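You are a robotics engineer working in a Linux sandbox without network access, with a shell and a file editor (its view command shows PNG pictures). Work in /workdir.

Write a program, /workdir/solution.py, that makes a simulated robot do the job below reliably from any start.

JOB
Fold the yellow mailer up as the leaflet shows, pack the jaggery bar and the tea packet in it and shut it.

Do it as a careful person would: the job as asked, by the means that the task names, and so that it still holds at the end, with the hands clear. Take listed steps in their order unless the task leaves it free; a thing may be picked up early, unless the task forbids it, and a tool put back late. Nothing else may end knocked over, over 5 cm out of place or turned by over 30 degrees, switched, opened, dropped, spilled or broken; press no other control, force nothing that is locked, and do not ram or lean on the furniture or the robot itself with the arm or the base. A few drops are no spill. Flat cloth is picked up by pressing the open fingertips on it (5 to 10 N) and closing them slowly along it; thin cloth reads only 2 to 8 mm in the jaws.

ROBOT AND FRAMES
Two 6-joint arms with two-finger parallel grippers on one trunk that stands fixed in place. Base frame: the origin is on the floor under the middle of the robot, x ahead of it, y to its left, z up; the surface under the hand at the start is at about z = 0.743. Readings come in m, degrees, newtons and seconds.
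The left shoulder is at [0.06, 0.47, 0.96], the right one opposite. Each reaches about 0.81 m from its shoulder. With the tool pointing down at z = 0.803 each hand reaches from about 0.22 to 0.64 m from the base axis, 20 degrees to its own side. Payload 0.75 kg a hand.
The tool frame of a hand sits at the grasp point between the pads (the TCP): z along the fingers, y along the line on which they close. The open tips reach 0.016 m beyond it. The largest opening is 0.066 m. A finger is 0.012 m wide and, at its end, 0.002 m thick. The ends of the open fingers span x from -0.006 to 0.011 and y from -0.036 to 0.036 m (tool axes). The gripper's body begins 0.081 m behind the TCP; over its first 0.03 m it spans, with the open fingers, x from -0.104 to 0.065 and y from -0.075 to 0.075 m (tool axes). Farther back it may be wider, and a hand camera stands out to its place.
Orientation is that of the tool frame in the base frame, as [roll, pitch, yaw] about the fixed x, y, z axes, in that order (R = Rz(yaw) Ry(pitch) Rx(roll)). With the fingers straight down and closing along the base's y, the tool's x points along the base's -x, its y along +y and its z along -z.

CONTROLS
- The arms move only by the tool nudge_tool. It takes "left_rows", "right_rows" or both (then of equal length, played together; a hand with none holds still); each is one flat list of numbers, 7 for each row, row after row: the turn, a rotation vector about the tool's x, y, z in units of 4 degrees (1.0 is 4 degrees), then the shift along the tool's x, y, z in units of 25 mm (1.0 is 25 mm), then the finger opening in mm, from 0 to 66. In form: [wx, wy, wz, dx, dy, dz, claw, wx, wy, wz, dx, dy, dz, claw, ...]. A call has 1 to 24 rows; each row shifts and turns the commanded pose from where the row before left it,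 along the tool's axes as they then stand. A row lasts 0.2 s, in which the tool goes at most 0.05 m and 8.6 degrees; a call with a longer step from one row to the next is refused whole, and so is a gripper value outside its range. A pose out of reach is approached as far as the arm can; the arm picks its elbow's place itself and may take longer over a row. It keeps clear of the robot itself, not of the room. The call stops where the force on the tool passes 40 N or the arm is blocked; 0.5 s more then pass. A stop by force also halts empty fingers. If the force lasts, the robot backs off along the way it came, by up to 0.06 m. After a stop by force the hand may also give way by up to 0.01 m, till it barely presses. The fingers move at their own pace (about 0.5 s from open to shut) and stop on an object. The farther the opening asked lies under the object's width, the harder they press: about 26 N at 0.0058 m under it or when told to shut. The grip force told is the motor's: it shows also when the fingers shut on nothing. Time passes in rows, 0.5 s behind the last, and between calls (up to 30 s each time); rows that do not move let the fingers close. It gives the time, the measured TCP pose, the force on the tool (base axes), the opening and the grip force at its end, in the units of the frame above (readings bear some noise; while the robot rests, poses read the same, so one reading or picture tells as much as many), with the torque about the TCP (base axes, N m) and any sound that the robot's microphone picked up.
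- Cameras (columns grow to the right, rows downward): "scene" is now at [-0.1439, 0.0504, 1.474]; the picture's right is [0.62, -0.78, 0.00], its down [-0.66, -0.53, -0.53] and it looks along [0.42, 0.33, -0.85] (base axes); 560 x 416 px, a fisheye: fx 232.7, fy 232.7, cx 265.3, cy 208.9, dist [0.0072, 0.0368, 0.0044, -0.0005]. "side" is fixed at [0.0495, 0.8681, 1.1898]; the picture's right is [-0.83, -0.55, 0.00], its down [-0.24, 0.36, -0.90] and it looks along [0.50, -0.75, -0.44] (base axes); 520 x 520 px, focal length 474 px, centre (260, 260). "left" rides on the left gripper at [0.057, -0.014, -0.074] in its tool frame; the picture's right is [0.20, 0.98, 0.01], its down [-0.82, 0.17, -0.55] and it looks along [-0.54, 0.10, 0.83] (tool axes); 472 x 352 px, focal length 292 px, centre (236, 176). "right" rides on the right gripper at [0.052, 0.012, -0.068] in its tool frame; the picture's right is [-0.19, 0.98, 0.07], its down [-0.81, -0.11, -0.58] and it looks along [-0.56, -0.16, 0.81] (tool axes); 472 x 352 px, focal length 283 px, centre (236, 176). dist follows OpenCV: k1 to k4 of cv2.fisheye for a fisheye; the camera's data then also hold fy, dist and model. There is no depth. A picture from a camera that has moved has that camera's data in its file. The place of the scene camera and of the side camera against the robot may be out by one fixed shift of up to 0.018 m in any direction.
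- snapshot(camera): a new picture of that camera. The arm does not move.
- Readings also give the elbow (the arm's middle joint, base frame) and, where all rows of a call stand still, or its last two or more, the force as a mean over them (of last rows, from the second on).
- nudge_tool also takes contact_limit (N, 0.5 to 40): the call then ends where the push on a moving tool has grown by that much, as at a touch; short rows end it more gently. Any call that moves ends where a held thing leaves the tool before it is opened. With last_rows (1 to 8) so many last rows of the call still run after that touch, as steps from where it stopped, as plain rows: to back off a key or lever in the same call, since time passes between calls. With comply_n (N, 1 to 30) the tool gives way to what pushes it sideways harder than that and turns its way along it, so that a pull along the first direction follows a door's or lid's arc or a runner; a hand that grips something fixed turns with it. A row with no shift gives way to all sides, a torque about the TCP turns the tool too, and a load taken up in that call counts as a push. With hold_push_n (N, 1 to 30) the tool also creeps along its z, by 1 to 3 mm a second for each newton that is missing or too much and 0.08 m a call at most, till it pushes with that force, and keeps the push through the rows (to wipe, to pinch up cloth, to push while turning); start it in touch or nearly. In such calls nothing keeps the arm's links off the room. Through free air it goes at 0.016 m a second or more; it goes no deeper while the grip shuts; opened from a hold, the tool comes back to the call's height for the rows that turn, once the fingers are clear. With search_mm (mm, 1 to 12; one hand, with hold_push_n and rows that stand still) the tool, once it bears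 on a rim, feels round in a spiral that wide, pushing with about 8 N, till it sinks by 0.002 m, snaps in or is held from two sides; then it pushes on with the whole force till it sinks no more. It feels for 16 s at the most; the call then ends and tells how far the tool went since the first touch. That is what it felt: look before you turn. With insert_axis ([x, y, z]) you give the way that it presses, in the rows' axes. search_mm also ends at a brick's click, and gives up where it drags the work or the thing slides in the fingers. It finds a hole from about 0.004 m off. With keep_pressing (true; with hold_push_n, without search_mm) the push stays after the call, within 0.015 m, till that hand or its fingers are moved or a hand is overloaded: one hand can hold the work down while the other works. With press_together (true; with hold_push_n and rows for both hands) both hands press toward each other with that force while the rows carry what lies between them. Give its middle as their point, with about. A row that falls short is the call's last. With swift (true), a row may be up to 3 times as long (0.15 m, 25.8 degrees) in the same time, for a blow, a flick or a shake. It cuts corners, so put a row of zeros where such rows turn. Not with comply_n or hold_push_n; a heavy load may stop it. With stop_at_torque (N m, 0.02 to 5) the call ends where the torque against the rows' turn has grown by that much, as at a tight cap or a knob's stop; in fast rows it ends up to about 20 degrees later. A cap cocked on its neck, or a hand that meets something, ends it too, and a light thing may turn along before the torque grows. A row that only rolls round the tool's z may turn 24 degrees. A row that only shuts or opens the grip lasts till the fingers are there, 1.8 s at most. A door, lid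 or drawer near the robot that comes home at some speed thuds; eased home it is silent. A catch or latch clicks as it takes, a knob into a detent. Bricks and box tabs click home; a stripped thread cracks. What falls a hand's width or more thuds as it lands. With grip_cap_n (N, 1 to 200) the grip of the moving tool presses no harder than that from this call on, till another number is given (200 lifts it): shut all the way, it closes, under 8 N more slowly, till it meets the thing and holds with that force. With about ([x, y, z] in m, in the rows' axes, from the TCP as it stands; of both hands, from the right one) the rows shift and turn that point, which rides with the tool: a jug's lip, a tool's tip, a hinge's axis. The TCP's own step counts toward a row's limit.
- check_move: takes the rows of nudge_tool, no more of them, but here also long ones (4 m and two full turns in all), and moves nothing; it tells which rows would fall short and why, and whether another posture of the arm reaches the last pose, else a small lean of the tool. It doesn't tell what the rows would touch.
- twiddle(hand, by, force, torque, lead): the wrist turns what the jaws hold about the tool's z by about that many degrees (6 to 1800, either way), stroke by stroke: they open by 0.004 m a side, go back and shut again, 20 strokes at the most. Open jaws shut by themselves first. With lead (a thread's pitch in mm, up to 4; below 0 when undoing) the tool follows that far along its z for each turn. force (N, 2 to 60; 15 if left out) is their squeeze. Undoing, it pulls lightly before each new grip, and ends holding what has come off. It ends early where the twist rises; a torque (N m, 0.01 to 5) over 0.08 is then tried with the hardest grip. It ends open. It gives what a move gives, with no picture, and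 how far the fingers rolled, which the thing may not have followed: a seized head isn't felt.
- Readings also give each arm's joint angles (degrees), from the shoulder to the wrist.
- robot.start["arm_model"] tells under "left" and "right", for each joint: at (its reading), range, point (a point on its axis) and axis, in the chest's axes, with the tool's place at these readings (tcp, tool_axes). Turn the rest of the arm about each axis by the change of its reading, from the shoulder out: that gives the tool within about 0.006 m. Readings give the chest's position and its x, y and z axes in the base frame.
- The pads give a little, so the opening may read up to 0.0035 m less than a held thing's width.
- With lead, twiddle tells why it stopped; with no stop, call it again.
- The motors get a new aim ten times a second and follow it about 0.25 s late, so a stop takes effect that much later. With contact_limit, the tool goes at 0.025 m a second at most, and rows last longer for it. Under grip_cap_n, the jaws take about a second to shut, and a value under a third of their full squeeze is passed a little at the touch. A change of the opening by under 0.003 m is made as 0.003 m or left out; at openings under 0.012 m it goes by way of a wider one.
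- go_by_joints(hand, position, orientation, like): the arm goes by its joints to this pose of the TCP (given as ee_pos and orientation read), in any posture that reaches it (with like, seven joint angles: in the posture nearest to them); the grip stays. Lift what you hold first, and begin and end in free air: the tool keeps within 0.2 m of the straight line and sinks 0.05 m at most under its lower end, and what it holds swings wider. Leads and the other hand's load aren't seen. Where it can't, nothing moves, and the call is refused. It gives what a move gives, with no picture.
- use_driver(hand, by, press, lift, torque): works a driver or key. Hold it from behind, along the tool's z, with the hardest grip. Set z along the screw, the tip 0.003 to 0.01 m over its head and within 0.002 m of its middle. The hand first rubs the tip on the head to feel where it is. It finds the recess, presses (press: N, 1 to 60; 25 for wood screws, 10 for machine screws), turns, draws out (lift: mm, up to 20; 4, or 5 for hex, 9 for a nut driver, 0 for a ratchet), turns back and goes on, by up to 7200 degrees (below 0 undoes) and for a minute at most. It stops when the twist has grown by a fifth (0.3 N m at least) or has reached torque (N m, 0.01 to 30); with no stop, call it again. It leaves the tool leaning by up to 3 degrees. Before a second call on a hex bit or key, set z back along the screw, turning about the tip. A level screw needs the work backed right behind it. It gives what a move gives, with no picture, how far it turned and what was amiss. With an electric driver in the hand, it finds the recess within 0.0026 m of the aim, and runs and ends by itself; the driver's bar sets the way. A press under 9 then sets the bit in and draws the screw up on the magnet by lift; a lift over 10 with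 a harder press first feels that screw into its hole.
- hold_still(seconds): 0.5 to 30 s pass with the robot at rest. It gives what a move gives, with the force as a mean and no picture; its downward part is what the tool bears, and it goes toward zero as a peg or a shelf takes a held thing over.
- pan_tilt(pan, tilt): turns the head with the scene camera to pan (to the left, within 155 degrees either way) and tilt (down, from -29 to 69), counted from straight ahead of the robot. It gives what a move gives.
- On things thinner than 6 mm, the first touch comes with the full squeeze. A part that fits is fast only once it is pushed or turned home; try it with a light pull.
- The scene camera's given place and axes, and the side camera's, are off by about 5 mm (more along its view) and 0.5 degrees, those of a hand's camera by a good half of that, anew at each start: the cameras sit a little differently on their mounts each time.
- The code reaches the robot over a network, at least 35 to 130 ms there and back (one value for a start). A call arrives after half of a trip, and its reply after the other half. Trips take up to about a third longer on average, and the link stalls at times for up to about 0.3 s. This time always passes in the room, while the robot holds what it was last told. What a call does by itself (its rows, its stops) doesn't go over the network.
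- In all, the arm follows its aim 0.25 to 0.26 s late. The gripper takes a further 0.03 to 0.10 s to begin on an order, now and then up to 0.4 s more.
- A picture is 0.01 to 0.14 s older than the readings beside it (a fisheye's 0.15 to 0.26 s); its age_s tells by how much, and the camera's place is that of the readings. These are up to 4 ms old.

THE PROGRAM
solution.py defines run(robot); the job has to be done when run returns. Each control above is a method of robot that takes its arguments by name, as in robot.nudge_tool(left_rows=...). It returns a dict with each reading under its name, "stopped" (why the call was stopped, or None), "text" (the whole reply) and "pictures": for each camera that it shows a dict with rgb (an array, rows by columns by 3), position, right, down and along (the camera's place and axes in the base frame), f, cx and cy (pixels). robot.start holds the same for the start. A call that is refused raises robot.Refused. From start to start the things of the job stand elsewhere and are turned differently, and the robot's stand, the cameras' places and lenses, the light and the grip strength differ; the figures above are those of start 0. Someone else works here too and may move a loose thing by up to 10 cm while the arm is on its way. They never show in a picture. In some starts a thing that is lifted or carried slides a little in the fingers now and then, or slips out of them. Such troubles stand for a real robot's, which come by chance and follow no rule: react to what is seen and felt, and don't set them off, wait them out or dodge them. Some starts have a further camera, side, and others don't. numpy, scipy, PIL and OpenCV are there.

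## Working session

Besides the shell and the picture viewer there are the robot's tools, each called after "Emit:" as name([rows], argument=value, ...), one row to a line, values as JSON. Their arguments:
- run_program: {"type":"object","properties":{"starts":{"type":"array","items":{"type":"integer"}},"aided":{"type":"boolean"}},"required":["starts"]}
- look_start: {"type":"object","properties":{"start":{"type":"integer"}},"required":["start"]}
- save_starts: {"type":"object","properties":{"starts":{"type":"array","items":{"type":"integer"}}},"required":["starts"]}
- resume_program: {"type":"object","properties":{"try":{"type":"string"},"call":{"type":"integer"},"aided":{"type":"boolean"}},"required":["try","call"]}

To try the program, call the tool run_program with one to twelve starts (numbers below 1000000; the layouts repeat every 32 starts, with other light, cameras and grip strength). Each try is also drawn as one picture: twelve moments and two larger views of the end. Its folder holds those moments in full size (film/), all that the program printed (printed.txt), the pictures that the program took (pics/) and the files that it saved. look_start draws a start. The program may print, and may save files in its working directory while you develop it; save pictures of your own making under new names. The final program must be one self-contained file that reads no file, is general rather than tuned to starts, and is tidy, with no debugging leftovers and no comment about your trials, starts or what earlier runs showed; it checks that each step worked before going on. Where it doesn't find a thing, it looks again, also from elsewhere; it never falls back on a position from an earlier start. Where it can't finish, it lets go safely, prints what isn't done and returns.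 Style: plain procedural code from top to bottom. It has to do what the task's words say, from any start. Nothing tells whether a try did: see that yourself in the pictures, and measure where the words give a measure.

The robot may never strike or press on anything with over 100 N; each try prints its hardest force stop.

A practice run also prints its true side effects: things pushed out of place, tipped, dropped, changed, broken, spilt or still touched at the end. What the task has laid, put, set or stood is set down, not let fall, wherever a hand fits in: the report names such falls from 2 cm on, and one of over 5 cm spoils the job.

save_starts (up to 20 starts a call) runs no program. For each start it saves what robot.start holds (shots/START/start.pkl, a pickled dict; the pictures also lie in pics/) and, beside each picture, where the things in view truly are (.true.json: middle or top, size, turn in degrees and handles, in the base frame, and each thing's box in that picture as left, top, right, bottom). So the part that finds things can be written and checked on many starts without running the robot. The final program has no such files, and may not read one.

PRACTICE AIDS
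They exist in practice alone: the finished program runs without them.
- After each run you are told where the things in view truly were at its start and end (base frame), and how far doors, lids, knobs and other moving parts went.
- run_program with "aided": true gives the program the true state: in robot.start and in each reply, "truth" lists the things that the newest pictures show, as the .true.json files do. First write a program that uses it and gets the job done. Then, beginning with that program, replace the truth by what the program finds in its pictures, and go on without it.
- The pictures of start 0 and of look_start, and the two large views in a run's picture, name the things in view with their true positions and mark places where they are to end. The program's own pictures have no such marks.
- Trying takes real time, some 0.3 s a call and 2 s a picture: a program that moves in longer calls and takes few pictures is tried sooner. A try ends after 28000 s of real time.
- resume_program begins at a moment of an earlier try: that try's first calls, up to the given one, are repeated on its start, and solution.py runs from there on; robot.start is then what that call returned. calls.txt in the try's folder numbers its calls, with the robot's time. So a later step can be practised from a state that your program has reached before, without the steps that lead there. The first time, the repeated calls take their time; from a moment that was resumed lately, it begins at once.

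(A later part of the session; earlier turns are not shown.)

```bash
cd /workdir && ls && wc -l src/*.py
```

```text
bak
dev
pics
runs
shots
solution.py
src
start0
  159 src/a_kin.py
  168 src/b_move.py
   77 src/c_model.py
  195 src/d_plan.py
  391 src/e_see.py
  245 src/f_ops.py
  186 src/g_job.py
  422 src/h_run.py
 1843 total
```

```bash
cd /workdir && cat src/a_kin.py src/b_move.py src/c_model.py
```

```text
from itertools import product

import cv2
import numpy as np
from scipy.ndimage import map_coordinates
from scipy.optimize import least_squares
from scipy.spatial import cKDTree
from scipy.spatial.transform import Rotation

# Lengths are in millimetres. The work frame is the base frame lifted so that the table top is z = 0.
# A hand's pose is that of the point between the ends of its fingers.

HANDS = ("left", "right")
SIDE = {"left": 1, "right": -1}
OTHER = {"left": "right", "right": "left"}
UP = np.array([0.0, 0, 1])
UPPER_ARM = np.array([59.55, 0.0, 300.0])
FOREARM = 300.0
TCP_TO_TIP = 16.0
WRIST_TO_TIP = 199.7 + TCP_TO_TIP
JOINT_RANGE = np.radians([[-175, 175], [-104, 70], [20, 178], [-175, 175], [-105, 126], [-175, 175]])
LINK_TO_TOOL = np.array([[0.0, 0, 1], [0, 1, 0], [-1, 0, 0]])


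class Trouble(Exception):
    """A step of the job could not be done."""


def check(condition, complaint):
    if not condition:
        raise Trouble(complaint)


# ---------------------------------------------------------------- geometry

def rot_about(axis, angle):
    i, j = (axis + 1) % 3, (axis + 2) % 3
    R = np.zeros(np.shape(angle) + (3, 3))
    R[..., axis, axis] = 1
    R[..., i, i] = R[..., j, j] = np.cos(angle)
    R[..., j, i], R[..., i, j] = np.sin(angle), -np.sin(angle)
    return R


def rot_x(angle):
    return rot_about(0, angle)


def rot_y(angle):
    return rot_about(1, angle)


def rot_z(angle):
    return rot_about(2, angle)


def cos_sin(degrees):
    return np.cos(np.radians(degrees)), np.sin(np.radians(degrees))


def unit(v):
    v = np.asarray(v, float)
    return v / (np.linalg.norm(v, axis=-1, keepdims=True) + 1e-12)


def frame(p=(0, 0, 0), R=np.eye(3)):
    T = np.zeros(np.shape(p)[:-1] + (4, 4))
    T[..., :3, :3], T[..., :3, 3], T[..., 3, 3] = R, p, 1
    return T


def inverse(T):
    return frame(-T[:3, :3].T @ T[:3, 3], T[:3, :3].T)


def apply(T, points):
    return np.asarray(points, float) @ T[:3, :3].T + T[:3, 3]


def turn(rotvec):
    return cv2.Rodrigues(np.asarray(rotvec, float))[0]


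def turn_of(R):
    return Rotation.from_matrix(R).as_rotvec()


def small_move(x):
    """The frame of a shift (mm) and a rotation vector (degrees)."""
    return frame(x[:3], turn(np.radians(x[3:6])))


def flat_frame(x, y, heading):
    return frame((x, y, 0), rot_z(np.radians(heading)))


def heading_of(T):
    return np.degrees(np.arctan2(T[1, 0], T[0, 0]))


def blend(A, B, t):
    R = A[:3, :3] @ turn(turn_of(A[:3, :3].T @ B[:3, :3]) * t)
    return frame(A[:3, 3] * (1 - t) + B[:3, 3] * t, R)


def attitude(towards, tilt, roll):
    """Tool axes: the fingers lean `tilt` from straight down, pointing `towards` that heading.
    With no roll the jaws close level and the hand camera is on the side that they lean from."""
    down = np.diag([-1.0, 1, -1])
    return rot_z(np.radians(towards)) @ rot_y(-np.radians(tilt)) @ rot_z(np.radians(roll)) @ down


# ---------------------------------------------------------------- arm model

def shoulder(hand):
    return np.array([60.2, SIDE[hand] * 470 - 0.1, 960.0])


def chain(hand, q):
    """The tip's pose in the base frame, with each joint's axis and a point on it. Also for many postures at once."""
    s = -SIDE[hand]
    R1 = rot_z(s * q[..., 0])
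    R2 = R1 @ rot_y(q[..., 1])
    R3 = R2 @ rot_y(q[..., 2] - np.pi / 2)
    R4 = R3 @ rot_x(s * q[..., 3])
    R5 = R4 @ rot_y(q[..., 4])
    elbow = shoulder(hand) + R2 @ UPPER_ARM
    wrist = elbow + R3[..., 0] * FOREARM
    root = np.broadcast_to(shoulder(hand), wrist.shape)
    tip = frame(wrist + R5[..., 0] * WRIST_TO_TIP, R5 @ rot_x(s * q[..., 5]) @ LINK_TO_TOOL)
    axes = np.stack([s * R1[..., 2], R1[..., 1], R1[..., 1], s * R3[..., 0], R4[..., 1], s * R5[..., 0]], -2)
    return tip, axes, np.stack([root, root, elbow, wrist, wrist, wrist], -2)


def solve_arm(hand, T):
    """The two postures, wrist bent down and up, for tip poses in the base frame. Too far gives an elbow below 0."""
    s = -SIDE[hand]
    w = T[..., :3, 3] - T[..., :3, 2] * WRIST_TO_TIP - shoulder(hand)
    a, b, far = np.linalg.norm(UPPER_ARM), FOREARM, np.linalg.norm(w, axis=-1)
    d = np.clip(far, 10, a + b - 0.01)
    waist, r = np.arctan2(w[..., 1], w[..., 0]), np.hypot(w[..., 0], w[..., 1])
    lift = (np.arctan2(r, w[..., 2]) - np.arccos((a * a + d * d - b * b) / (2 * a * d))
            - np.arctan2(UPPER_ARM[0], UPPER_ARM[2]))
    pitch = np.arctan2(-w[..., 2], r) + np.arccos((b * b + d * d - a * a) / (2 * b * d))
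    elbow = np.where(far > d, -(far - d) / 200, pitch - lift + np.pi / 2)
    M = np.swapaxes(rot_z(waist) @ rot_y(pitch), -1, -2) @ T[..., :3, :3] @ LINK_TO_TOOL.T
    return np.array([np.stack([s * waist, lift, elbow, s * np.arctan2(f * M[..., 1, 0], -f * M[..., 2, 0]),
                               f * np.arccos(np.clip(M[..., 0, 0], -1, 1)),
                               s * np.arctan2(f * M[..., 0, 1], f * M[..., 0, 2])], -1) for f in (1, -1)])


def nearest(postures, near):
    return min(postures, key=lambda q: np.abs(q - near).sum())


def joint_margin(q):
    return np.degrees(min((q - JOINT_RANGE[:, 0]).min(), (JOINT_RANGE[:, 1] - q).min()))


# ---------------------------------------------------------------- moving

STICTION = np.radians([0.13, 1.05, 0.38, 0.15, 0.2, 0.15])
SAG = np.radians([0, 2.9, 0.9, 6.0, 3.3, 0]) / 1000
STIFFNESS = np.array([150.0, 265, 227, 78, 37, 10]) * 1000

state = {}
arms = {}


def call(name, **arguments):
    try:
        reply = getattr(state["robot"], name)(**arguments)
    except state["robot"].Refused as refusal:
        for hand in HANDS:
            forget_aim(hand)
        raise Trouble(str(refusal))
    if "left_ee_pos" in reply:
        state["reading"] = reply
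    return reply


def read_pose(hand):
    r = state["reading"]
    R = Rotation.from_euler("xyz", r[hand + "_orientation"], degrees=True).as_matrix()
    return frame(np.array(r[hand + "_ee_pos"]) * 1000 + R[:, 2] * TCP_TO_TIP, R)


def read_joints(hand):
    coarse = np.radians(np.delete(state["reading"][hand + "_joint angles"], 2))
    fine = nearest(solve_arm(hand, read_pose(hand)), coarse)
    return coarse if np.abs(fine - coarse).max() > np.radians(0.5) else fine


def pose_at(hand, q):
    return arms[hand]["base"] @ chain(hand, q + arms[hand]["offsets"])[0]


def postures_for(hand, T):
    return solve_arm(hand, inverse(arms[hand]["base"]) @ T) - arms[hand]["offsets"]


def joints_for(hand, T, near):
    return nearest(postures_for(hand, T), near)


def pose(hand):
    return pose_at(hand, read_joints(hand))


def force(hand):
    r = state["reading"]
    return np.array(r.get(hand + "_mean force", r[hand + "_ft_force"]))


def droop(hand, q):
    tip, axes, points = chain(hand, q)
    weight_at = tip[:3, 3] - tip[:3, 2] * 126
    return SAG * np.einsum("ij,ij->i", np.cross(weight_at - points, [0, 0, -1]), axes)


def forget_aim(hand):
    arm, q = arms[hand], read_joints(hand)
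    arm.update(q=q, goal=pose_at(hand, q), aim=chain(hand, q - droop(hand, q))[0], lead=np.zeros(6),
               push=np.zeros(3))


def rows_for(hand, steps):
    """Rows that lead through (joints, opening, push) steps, aiming ahead by what friction and load hold back."""
    arm, rows = arms[hand], []
    before = arm["q"] if arm["push"].any() else read_joints(hand)
    for q, opening, push in steps:
        moving = np.abs(q - before) > np.radians(0.06)
        arm["lead"] = np.where(moving, np.sign(q - before) * STICTION, arm["lead"])
        before = np.where(moving, q, before)
        tip, axes, points = chain(hand, q)
        strain = np.cross(axes, tip[:3, 3] - points) @ push / STIFFNESS
        aim = chain(hand, q + arm["lead"] - droop(hand, q) + strain)[0]
        step = inverse(arm["aim"]) @ aim
        excess = max(np.linalg.norm(step[:3, 3]) / 46, np.degrees(np.linalg.norm(turn_of(step[:3, :3]))) / 8.4, 1)
        step = blend(np.eye(4), step, 1 / excess)
        arm.update(aim=arm["aim"] @ step, q=q, opening=opening, push=np.asarray(push, float))
        step = frame((0, 0, TCP_TO_TIP)) @ step @ frame((0, 0, -TCP_TO_TIP))
        rows += [*np.degrees(turn_of(step[:3, :3])) / 4, *step[:3, 3] / 25, np.clip(opening, 0, 66)]
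    arm["goal"] = pose_at(hand, arm["q"])
    return [float(v) for v in rows]


def learn_aim(hand, gain):
    """What a free move fell short by is taken as an error in where the command was believed to be."""
    arm = arms[hand]
    miss = inverse(arm["goal"]) @ pose(hand)
    if np.linalg.norm(miss[:3, 3]) < 25:
        arm["aim"] = arm["aim"] @ blend(np.eye(4), miss, gain)


def play(tracks, free=False, **options):
    """Run the hands' steps together."""
    count = max(len(steps) for steps in tracks.values())
    tracks = {hand: steps + steps[-1:] * (count - len(steps)) for hand, steps in tracks.items()}
    for first in range(0, count, 24):
        rows = {hand + "_rows": rows_for(hand, steps[first:first + 24]) for hand, steps in tracks.items()}
        reply = call("nudge_tool", **rows, **options)
        if reply["stopped"] or "out of reach" in reply["text"]:
            for hand in HANDS if reply["stopped"] else tracks:
                forget_aim(hand)
            raise Trouble(reply["stopped"] or "a pose was out of reach")
    for hand in tracks:
        arm = arms[hand]
        arm["q"] = joints_for(hand, arm["goal"], read_joints(hand))
        if free:
            learn_aim(hand, 0.5)


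def row_counts(hand, way, speed):
    poses = [arms[hand]["goal"]] + [point[0] for point in way]
    moves = [inverse(A) @ B for A, B in zip(poses, poses[1:])]
    return [int(max(np.linalg.norm(M[:3, 3]) / (speed * 0.2), np.degrees(np.linalg.norm(turn_of(M[:3, :3]))) / 5)) + 1
            for M in moves]


def line_steps(hand, way, counts):
    """Steps along straight lines through waypoints (pose, opening[, push])."""
    arm = arms[hand]
    T, q, opening, push = arm["goal"], arm["q"], arm["opening"], arm["push"]
    steps = []
    for point, count in zip(way, counts):
        goal, new_opening = point[:2]
        new_push = np.asarray(point[2], float) if len(point) > 2 else np.zeros(3)
        for t in np.arange(1, count + 1) / count:
            q = joints_for(hand, blend(T, goal, t), q)
            check(joint_margin(q) > 0, "a pose is out of the %s arm's reach" % hand)
            steps.append((q, opening + (new_opening - opening) * t, push + (new_push - push) * t))
        T, opening, push = goal, new_opening, new_push
    return steps


def joint_steps(hand, postures, opening):
    q, steps = arms[hand]["q"], []
    for goal in postures:
        marks = [chain(hand, q + (goal - q) * t)[0] for t in np.linspace(0, 1, 9)]
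        moves = [inverse(A) @ B for A, B in zip(marks, marks[1:])]
        count = int(8 * max(max(np.linalg.norm(M[:3, 3]) / 30, np.degrees(np.linalg.norm(turn_of(M[:3, :3]))) / 6.5)
                            for M in moves)) + 1
        count = max(count, int(np.degrees(np.abs(goal - q).max()) / 9) + 1)
        steps += [(q + (goal - q) * i / count, opening, np.zeros(3)) for i in range(1, count + 1)]
        q = goal
    return steps


def move_together(ways, speed=100, **options):
    counts = np.max([row_counts(hand, way, speed) for hand, way in ways.items()], axis=0)
    play({hand: line_steps(hand, way, counts) for hand, way in ways.items()}, **options)


def move(hand, way, speed=100, **options):
    move_together({hand: way}, speed, **options)


def settle(hand, within=0.8):
    """Repeat the aim in free air till the tip is there."""
    arm = arms[hand]
    for _ in range(4):
        if np.linalg.norm(pose(hand)[:3, 3] - arm["goal"][:3, 3]) < within:
            break
        play({hand: [(arm["q"], arm["opening"], np.zeros(3))]}, free=True)


# ---------------------------------------------------------------- the mailer

# The mailer's own frame: x from the front wall towards the lid, y to the left, origin under the floor's middle.
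CARD = 3.0
HALF_DEPTH, HALF_WIDTH, WALL = 59.0, 93.3, 65.0
EAR_CREASE, TOP_CREASE, INNER_CREASE, WING_CREASE = 90.0, 158.3, 165.1, 82.0
LID_CREASE, TUCK_CREASE = 124.2, 238.3


def mirrored(half):
    return half + [(x, -y) for x, y in half[::-1]]


def build_panels():
    """name -> (parent, point on the crease, axis of the fold, outline), all on the flat blank."""
    panels = {
        "floor": (None, (0, 0), (1, 0), mirrored([(-59, 93.3), (59, 93.3)])),
        "front": ("floor", (-59, 0), (0, 1), mirrored([(-123.3, 90), (-59, 90)])),
        "back": ("floor", (59, 0), (0, -1), mirrored([(59, 90), (LID_CREASE, 90)])),
        "lid": ("back", (LID_CREASE, 0), (0, -1), mirrored([(LID_CREASE, 82), (TUCK_CREASE, 82)])),
        "tuck": ("lid", (TUCK_CREASE, 0), (0, -1), mirrored(
            [(TUCK_CREASE, 78.4), (277, 78.4), (284.3, 76.8), (290.3, 73.2), (295.7, 67.2), (298.6, 57)])),
    }
    ear = [(61.3, 90), (61.3, 141), (65, 144.7), (105.3, 144.7), (119, 120), (121.3, 90)]
    wing = [(126, 82), (127.5, 92), (131, 99.5), (138.3, 110), (148.5, 120.2), (164.7, 132.2), (175.5, 138.7),
            (212.8, 138.7), (233, 82)]
    for side, s in SIDE.items():
        for name, parent, crease, outline in (
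                ("outer", "floor", HALF_WIDTH, [(-59.7, 93.3), (-59.7, 158.7), (59.7, 158.7), (59.7, 93.3)]),
                ("top", side + " outer", TOP_CREASE, [(-55.5, 158.3), (-55.5, 165.1), (55.5, 165.1), (55.5, 158.3)]),
                ("inner", side + " top", INNER_CREASE,
                 [(-55.3, 165.1), (-52.8, 228.3), (52.8, 228.3), (55.3, 165.1)]),
                ("front ear", "front", EAR_CREASE, [(-x, y) for x, y in ear]),
                ("back ear", "back", EAR_CREASE, ear),
                ("wing", "lid", WING_CREASE, wing)):
            panels[side + " " + name] = (parent, (0, s * crease), (s, 0), [(x, s * y) for x, y in outline])
    return {name: (parent, np.array([*point, CARD / 2]), np.array([*axis, 0.0]),
                   np.c_[outline, np.full(len(outline), CARD / 2)])
            for name, (parent, point, axis, outline) in panels.items()}


PANELS = build_panels()


def fold(name):
    return state["folds"][name]


def panel_frames(box, folds):
    """Where each panel of the flat blank has got to, for fold angles in degrees."""
    frames = {None: box}
    for name, (parent, point, axis, _) in PANELS.items():
        R = turn(axis * np.radians(folds.get(name, 0)))
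        frames[name] = frames[parent] @ frame(point - R @ point, R)
    del frames[None]
    return frames


def build_rims():
    """Points along the rim of each panel, with their outward directions. The notch and the tabs are left out."""
    rims = {}
    for name, (_, _, _, outline) in PANELS.items():
        points, outwards = [], []
        for a, b in zip(outline, np.roll(outline, -1, axis=0)):
            count, across = int(np.linalg.norm(b - a) / 5), unit(np.cross(b - a, UP))
            for t in (np.arange(count) + 0.5) / max(count, 1):
                p = a + (b - a) * t
                if not (p[0] < -120 and abs(p[1]) < 15) and not (abs(p[1]) > 227 and 16 < abs(p[0]) < 45):
                    points.append(p)
                    outwards.append(across * np.sign(across @ (p - outline.mean(axis=0))))
        rims[name] = np.array(points), np.array(outwards)
    return rims


RIMS = build_rims()
RIM_PANELS = np.concatenate([[i] * len(points) for i, (points, _) in enumerate(RIMS.values())])
RIM_POINTS, RIM_OUTWARDS = (np.vstack(part) for part in zip(*RIMS.values()))
```

```bash
cd /workdir && cat src/d_plan.py src/f_ops.py
```

```text
# ---------------------------------------------------------------- keeping clear

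FINGER_BALLS = np.array([[3, 1, -3, 4], [1.5, 4, -15, 8], [0, 7, -30, 12], [-3, 11, -47, 16], [-3, 15, -70, 22]])
BODY_BALLS = np.array([[-10, y, -108, 25] for y in (-56, -28, 0, 28, 56)]
                      + [[53, 0, -98, 22], [-88, 0, -135, 32], [-50, 0, -145, 28]]
                      + [[0, 0, z, 36] for z in (-150, -185, -220)])
PLATFORM_EDGE, PLATFORM_TOP = 165.0, 90.0
ENOUGH_ROOM = 8


def build_sheets():
    grid = np.mgrid[-124:300:7, -231:232:7].reshape(2, -1).T.astype(float)
    sheets = {}
    for name, (_, _, _, outline) in PANELS.items():
        inside = [p for p in grid if cv2.pointPolygonTest(outline[:, :2].astype(np.float32), tuple(p), False) > 0]
        sheets[name] = np.vstack([RIMS[name][0]] + [(*p, CARD / 2) for p in inside])
    return sheets


SHEETS = build_sheets()


def mailer_points(box, folds):
    return np.vstack([apply(T, SHEETS[name]) for name, T in panel_frames(box, folds).items()])


def arm_balls(hand, postures, opening):
    """Centres (posture by ball) and radii of balls that cover the hand and the forearm."""
    tip, _, joints = chain(hand, np.atleast_2d(postures) + arms[hand]["offsets"])
    finger = FINGER_BALLS + [0, opening / 2, 0, 0]
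    balls = np.vstack([finger, finger * [1, -1, 1, 1], BODY_BALLS])
    on_hand = balls[:, :3] @ np.swapaxes(tip[:, :3, :3], 1, 2) + tip[:, None, :3, 3]
    on_forearm = np.linspace(joints[:, 3], joints[:, 2], 7, axis=1)[:, 1:]
    return apply(arms[hand]["base"], np.concatenate([on_hand, on_forearm], 1)), np.r_[balls[:, 3], [32] * 6]


def platform_gap(centres, radii):
    """The gap to the robot's platform and to the columns on it that bear the arms."""
    platform = np.linalg.norm(np.maximum(centres[..., [0, 2]] - [PLATFORM_EDGE, PLATFORM_TOP], 0), axis=-1)
    column = np.linalg.norm(np.maximum(np.abs(centres) - [60, 470, 220], [-np.inf, -np.inf, 0]), axis=-1) - 60
    return (np.minimum(platform, column) - radii).min()


def plan_path(hand, goal, opening):
    """Postures that lead to `goal` clear of the mailer, the other arm, the robot and the things on the table."""
    things = cKDTree(np.vstack([mailer_points(state["box"], state["folds"]), state["things"].data]))
    other = OTHER[hand]
    other_centres, other_radii = arm_balls(other, arms[other]["q"], arms[other]["opening"])

    def gaps(postures):
        centres, radii = arm_balls(hand, postures, max(opening, arms[hand]["opening"]))
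        apart = np.linalg.norm(centres[:, :, None] - other_centres, axis=-1) - radii[:, None] - other_radii
        return np.minimum([(things.query(centres, distance_upper_bound=60)[0] - radii).min() - 18, apart.min() - 30,
                           (centres[..., 2] - radii).min() - 20, platform_gap(centres, radii) - 30], 0)

    def ways_out(q):
        T = pose_at(hand, q)
        home = unit((shoulder(hand) - T[:3, 3]) * [1, 1, 0])
        shifts = [-60 * T[:3, 2], -140 * T[:3, 2], 70 * UP, 150 * UP, 100 * home + 50 * UP, 130 * home + 150 * UP,
                  (0, 130 * SIDE[hand], 60), 100 * home + (290 - T[2, 3]) * UP]
        return [p for p in (joints_for(hand, frame(shift) @ T, q) for shift in shifts) if joint_margin(p) > 2]

    start = arms[hand]["q"]
    outs, ins = ways_out(start), ways_out(goal)
    nodes = [start, goal, *outs, *ins]
    allowed = [gaps(start) - 2, gaps(goal) - 2]
    checked = {}

    def intrusion(a, b):
        if (a, b) not in checked:
            count = int(np.degrees(np.abs(nodes[b] - nodes[a]) @ [1, 1, 1, 0.3, 0.4, 0.2]) / 3) + 2
            limit = np.min([np.zeros(4)] + [allowed[i] for i in (a, b) if i < 2], axis=0)
            checked[a, b] = max((limit - gaps(np.linspace(nodes[a], nodes[b], count))).max(), 0)
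        return checked[a, b]

    firsts = [[]] + [[2 + i] for i in range(len(outs))]
    lasts = [[]] + [[2 + len(outs) + i] for i in range(len(ins))]
    paths = sorted(([0, *a, *b, 1] for a in firsts for b in lasts),
                   key=lambda path: sum(np.linalg.norm(nodes[b] - nodes[a]) for a, b in zip(path, path[1:])))
    clear = next((path for path in paths if not any(intrusion(a, b) for a, b in zip(path, path[1:]))), None)
    best = clear or min(paths, key=lambda path: sum(intrusion(a, b) for a, b in zip(path, path[1:])))
    if not clear: say('  no clear path', hand, [round(intrusion(a, b)) for a, b in zip(best, best[1:])]) #D
    return [nodes[i] for i in best[1:]]


def densely(poses):
    dense = poses[:1]
    for A, B in zip(poses, poses[1:]):
        count = int(np.linalg.norm(A[:3, :3] - B[:3, :3]) / 0.25 + np.linalg.norm(A[:3, 3] - B[:3, 3]) / 60) + 1
        dense += [blend(A, B, i / count) for i in range(1, count)] + [B]
    return np.array(dense)


def follow(hand, poses):
    """The postures in which the arm follows closely spaced poses best, and their margin in degrees."""
    options = []
    for q in postures_for(hand, poses):
        jump, wrist_bend = np.degrees([np.abs(np.diff(q, axis=0)).max(initial=0), np.abs(q[:, 4]).min()])
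        options.append((q, min(joint_margin(q), (50 - jump) / 2, wrist_bend / 1.5)))
    return max(options, key=lambda option: min(option[1], 10))


def go_to_posture(hand, goal, opening):
    for _ in range(3):
        play({hand: joint_steps(hand, plan_path(hand, goal, opening), opening)}, free=True)
        if np.abs(read_joints(hand) - goal).max() < np.radians(60):
            return
        say('  wrong branch', hand, np.degrees(read_joints(hand)), np.degrees(goal)) #D
    raise Trouble("the %s arm does not get into its posture" % hand)


def travel(hand, poses, opening):
    """Go through free air to the first of the poses, ready for the rest of them."""
    postures, margin = follow(hand, densely(poses))
    if margin < 0:
        raise Trouble("a pose is out of the %s arm's reach" % hand)
    go_to_posture(hand, postures[0], opening)


def park(hand):
    spot = frame((330, SIDE[hand] * 480, 170), attitude(0, 0, 0))
    if np.linalg.norm((pose(hand) - spot)[:3, 3]) > 40:
        travel(hand, [spot], 66)


def on_table(points):
    """How far points lie inside the table's edges."""
    return (state["edges"][:, 2] - points[:, :2] @ state["edges"][:, :2].T).min(initial=100)


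def things_gap(centres, radii):
    return (state["things"].query(centres, distance_upper_bound=120)[0] - radii).min()


def mailer_room(box, card):
    points = apply(box, card)
    return min(things_gap(points, 8) / 1.5, platform_gap(points, 10), on_table(apply(box, PANELS["floor"][3])) + 5)


def arm_room(hand, poses, opening):
    postures, margin = follow(hand, poses)
    if margin < 0:
        return margin - 30
    centres, radii = arm_balls(hand, postures, opening)
    tips = poses[:, :3, 3]
    return min(2 * margin - 8, platform_gap(centres, radii) - 22, things_gap(centres, radii) - 5,
               on_table(tips[tips[:, 2] < 10]) - 30)


def find_place(tasks, near, folds=None):
    """The place for the mailer nearest to `near` at which the hands can follow their ways: (hand, way) pairs."""
    card = mailer_points(np.eye(4), {**state["folds"], **(folds or {})})[::5]
    tasks = [(hand, densely([point[0] for point in way]), max(point[1] for point in way)) for hand, way in tasks]
    best, most = None, -30
    shifts = np.mgrid[-120:121:15, -180:181:15, -42:43:7].reshape(3, -1).T
    for shift in shifts[np.argsort(np.linalg.norm(shifts * [1, 1, 2.5], axis=1))]:
        box = flat_frame(*(shift + near))
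        room = mailer_room(box, card)
        for hand, poses, opening in tasks:
            if room > most:
                room = min(room, arm_room(hand, box @ poses, opening))
        if room > most:
            best, most = box, room
        if most >= ENOUGH_ROOM:
            break
    if best is None:
        raise Trouble("there is no room to work on the mailer")
    say('  place', best[:2, 3].round(), round(heading_of(best)), 'room', round(most)) #D
    return best


def routes_to(goal):
    """Routes for the mailer to the goal, the most direct first, each after the room that it leaves."""
    start, card = state["box"], mailer_points(np.eye(4), state["folds"])[::5]
    change = heading_of(inverse(start) @ goal)
    changes = [change, change - 360 * np.sign(change)] if abs(change) > 120 else [change]
    offsets = sorted(np.mgrid[-80:121:40, -80:161:40].reshape(2, -1).T, key=np.linalg.norm)
    for offset, change in product(offsets, changes):
        boxes = [flat_frame(*(start * (1 - t) + goal * t)[:2, 3] + offset * min(1, 4 * t, 4 - 4 * t),
                            heading_of(start) + change * t * t * (3 - 2 * t)) for t in np.arange(13) / 12]
        rooms = np.array([mailer_room(box, card) for box in boxes])
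        lacking = np.linspace(*np.maximum(ENOUGH_ROOM + 2 - rooms[[0, -1]], 0), len(rooms))
        yield (rooms + lacking).min(), boxes


def roomy(options):
    """The first of the (room, choice) options that has room enough, or else the one with the most."""
    best = (-np.inf, None)
    for option in options:
        best = max(best, option, key=lambda pair: pair[0])
        if best[0] >= ENOUGH_ROOM:
            break
    if best[0] < 8: say('  tight', round(best[0])) #D
    return best[1]
# ---------------------------------------------------------------- handling the mailer

# A way is a list of waypoints (pose, opening[, push]) in the mailer's frame.
PAD_MIDDLE = 3.1
FRONT, BACK = (-1, 0), (1, 0)
FRONT_HOLDS = (("left", 0, 25), ("right", 0, -25), ("left", 20, 25), ("right", -20, 25))


def axes(pointing, closing):
    z = unit(pointing)
    x = unit(np.cross(closing, z))
    return np.column_stack([x, np.cross(z, x), z])


def at(point, R, y=0.0):
    """The pose that puts the fingers' end, or the place y along the jaws' line, at a point."""
    return frame(np.asarray(point, float) - R @ [PAD_MIDDLE, y, 0], R)


def raised(T, height):
    return frame((0, 0, height)) @ T


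def backed(T, distance):
    return T @ frame((0, 0, -distance))


def swing(crease, outward, radius, angle, lift=0.0):
    """A point of a panel that is folded up by `angle`; `lift` counts from its middle towards its inner face."""
    c, s = cos_sin(angle)
    return np.array([*crease, CARD / 2]) + np.array([*outward, 0]) * (radius * c - lift * s) + UP * (radius * s + lift * c)


def inward(outward, angle):
    return swing((0, 0), outward, 0, angle, 1) - UP * CARD / 2


def width(hand):
    return state["reading"][hand + "_width"] * 1000


def is_at(place, within=10):
    off = inverse(place) @ state["box"]
    return np.linalg.norm(off[:2, 3]) < within and abs(heading_of(off)) < 0.4 * within


def approach(hand, way):
    """Go to the start of a way, and make sure that the mailer still lies there."""
    for _ in range(3):
        box = state["box"]
        travel(hand, poses_of(way), way[0][1])
        look()
        check(is_at(box, 35), "the mailer has been moved")
        if is_at(box):
            return
    raise Trouble("the mailer does not stay put")


def placed(way):
    box = state["box"]
    return [(box @ T, opening, *(box[:3, :3] @ p for p in push)) for T, opening, *push in way]


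def poses_of(way):
    return [point[0] for point in placed(way)]


def work(hand, way, speed=100, **options):
    move(hand, placed(way), speed, **options)


def grip(hand, opening, cap=200, push=(0, 0, 0)):
    arms[hand]["opening"] = opening
    move(hand, [(arms[hand]["goal"], opening, push)], grip_cap_n=cap)


def withdraw(hand, distance=90, height=30):
    T, opening = arms[hand]["goal"], arms[hand]["opening"]
    move(hand, [(raised(T, height / 2), opening), (backed(raised(T, height), distance), opening)], free=True)


def let_go(hand, distance=60, opening=24):
    grip(hand, opening)
    withdraw(hand, distance, 10)


def pin_way(point, R, press):
    T = raised(at(point, R), 5 * abs(R[2, 0]))
    return [(raised(T, 30), 66), (raised(T, 6), 66), (T, 66), (T, 66, -press * UP)]


def pin(hand, way):
    """Hold the mailer down with the ends of the open fingers."""
    approach(hand, way)
    work(hand, way[1:2], free=True)
    settle(hand, 2)
    work(hand, way[2:], 20)


def poke_at(hand, point):
    """The shut fingers' end on a point, leaning out from the shoulder as far as reach asks."""
    x, y = (point - shoulder(hand))[:2]
    tilt = np.interp(np.hypot(x, y), (480, 700, 780), (0, 33, 52))
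    return at(point, attitude(np.degrees(np.arctan2(y, x)), tilt, 0))


def drag_options(place):
    pairs = [dict(zip(HANDS, [(*left, CARD + 1), (*right, CARD + 1)]))
             for left, right in product([(10, 150), (30, 50), (150, 50), (90, 115)], [(10, -195), (90, -115), (-90, -115)])
             if np.linalg.norm(np.subtract(left, right)) > 230 and (fold("back") < 5 or max(left[0], right[0]) < HALF_DEPTH)]
    for room, boxes in routes_to(place):
        for spots in pairs:
            ways = {hand: np.array([poke_at(hand, apply(box, spots[hand])) for box in boxes]) for hand in HANDS}
            yield min(room, *(arm_room(hand, poses, 0) for hand, poses in ways.items())), (boxes, spots, ways)


def drag(boxes, spots):
    """Press on the blank at two spots and lead it along its route, making up at each look for what it lags."""
    aims = {hand: apply(state["box"], spots[hand]) for hand in HANDS}
    move_together({hand: [(raised(poke_at(hand, aims[hand]), 5), 0)] for hand in HANDS}, free=True)
    for box in [state["box"]] + boxes[2::2] + boxes[-1:] * 3:
        aims = {hand: apply(box @ inverse(state["box"]), aims[hand]) for hand in HANDS}
        move_together({hand: [(poke_at(hand, aims[hand]), 0, -11 * UP)] for hand in HANDS}, 40)
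        state["box"] = blend(state["box"], box, 0.7)
        look()
        slip = max(np.linalg.norm(pose(hand)[:3, 3] - apply(state["box"], spots[hand])) for hand in HANDS)
        st(f"drag {ints((inverse(box) @ state['box'])[:2, 3])} {heading_of(inverse(box) @ state['box']):.0f}", 'left', 'right') #D
        if is_at(boxes[-1], 6) or slip > 25:
            break
    ends = {hand: poke_at(hand, np.array([*pose(hand)[:2, 3], CARD + 1])) for hand in HANDS}
    move_together({hand: [(T, 0, -8 * UP), (raised(T, 30), 0)] for hand, T in ends.items()}, free=True)


def slide_to(place):
    start, (boxes, spots, ways) = state["box"], roomy(drag_options(place))
    for hand, poses in ways.items():
        travel(hand, [raised(poses[0], 25), *poses], 0)
    look()
    if is_at(start):
        drag(boxes, spots)


def pry_way(crease, outward, depth, angle, flip, press):
    """One finger bears down at a flat panel's crease, the other squeezes its edge and swings it up."""
    outward = np.array([*outward, 0.0])
    edge = np.array([*crease, 0]) + outward * depth

    def swung(a):
        c, s = cos_sin(a)
        return axes(outward * s - UP * c, flip * (outward * c + UP * s))

    def on_toe(gap, height):
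        return at(edge + outward * gap + UP * height, swung(-7), flip * 33)

    def on_heel(a):
        return at(edge - outward * 68 + UP * CARD, swung(a), -flip * 33)

    return ([(on_toe(3.5, height), 66) for height in (35, 5, 1)] + [(on_toe(-2, 0), 66, -3 * outward - 2 * UP)]
            + [(on_heel(-2.5), 66, -push * UP) for push in (6, press)]
            + [(on_heel(a), 0, -press * UP) for a in [*range(-2, 6), *np.linspace(6, angle, 12)]])


def pry(way, cap):
    approach("left", way)
    work("left", way[1:2], free=True)
    settle("left")
    work("left", way[2:4], 8)
    shift = frame((inverse(state["box"]) @ pose("left") - way[3][0])[:3, 3])
    way = [(shift @ T, *rest) for T, *rest in way]
    work("left", way[4:5])
    work("left", way[5:6])
    grip("left", 0, cap, way[5][2])
    work("left", way[6:])
    st(f'pried w{width("left"):.1f} {shift[:3, 3]}', 'left') #D
    opening = 66 if width("left") > 48 else 0
    grip("left", opening, push=-6 * UP)
    T = arms["left"]["goal"]
    move("left", [(T, opening), (backed(T, 12), opening), (raised(backed(T, 20), 60), opening)], free=True)


def hold_way(side, lean, y, start=None):
    """The jaws go round the front wall, leaning in its plane towards that side, and stand it upright."""
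    s, (c, n) = SIDE[side], cos_sin(lean)

    def on_wall(angle):
        steep = max(angle, 78)
        pointing = -c * (swing((0, 0), FRONT, 1, steep) - UP * CARD / 2) - [0, s * n, 0]
        return at(swing((-HALF_DEPTH, y), FRONT, 36, angle), axes(pointing, -s * inward(FRONT, steep)))

    start = start or fold("front")
    opening = np.interp(start, (55, 90), (56, 34))
    return ([(backed(on_wall(start), 54), opening), (on_wall(start), opening)]
            + [(on_wall(a), 0) for a in np.linspace(start, 91, 4)])


def back_hold_way():
    """The left hand's jaws go round the back wall from the side, over its ear."""
    def on_wall(angle):
        return at(swing((HALF_DEPTH, 72), BACK, 44, angle), axes(attitude(-90, 68, 0)[:, 2], -inward(BACK, angle)))

    T = on_wall(fold("back"))
    return [(backed(T, 95), 66), (T, 66), (T, 0), (on_wall(92), 0)]


def hold_wall(hand, way):
    approach(hand, way)
    work(hand, way[:1], free=True)
    settle(hand, 2)
    work(hand, way[1:2], 60, free=True)
    grip(hand, 0)
    check(1 < width(hand) < 8, "the jaws missed the wall")
    work(hand, way[2:])
    st(f'held w{width(hand):.1f}', hand) #D


def carry_options(place, holds):
    for room, boxes in routes_to(place):
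        for hold in holds:
            route = [inverse(state["box"]) @ box @ hold[-1][0] for box in boxes]
            way = hold + [(raised(T, 8), 0) for T in route] + [(route[-1], 0)]
            poses = poses_of(way)
            yield min(room, arm_room("left", densely(poses + [raised(backed(poses[-1], 90), 10)]), 34)), way


def carry(place, holds):
    """The left hand takes a wall in one of these ways, and sets the mailer down at the place."""
    hold_wall("left", roomy(carry_options(place, holds)))
    state["box"] = place


def bring_to(place):
    """Move the mailer by the means that its state allows: slid while it is flat, later carried by a wall."""
    for _ in range(5):
        if is_at(place, 12):
            return
        if fold("front") > 35:
            carry(place, [hold_way(*spot) for spot in FRONT_HOLDS])
            let_go("left", 90)
        elif fold("back") > 55:
            carry(place, [back_hold_way()])
            let_go("left", 90, 66)
        else:
            slide_to(place)
        look()
    check(is_at(place, 25), "the mailer does not go where it is led")
```

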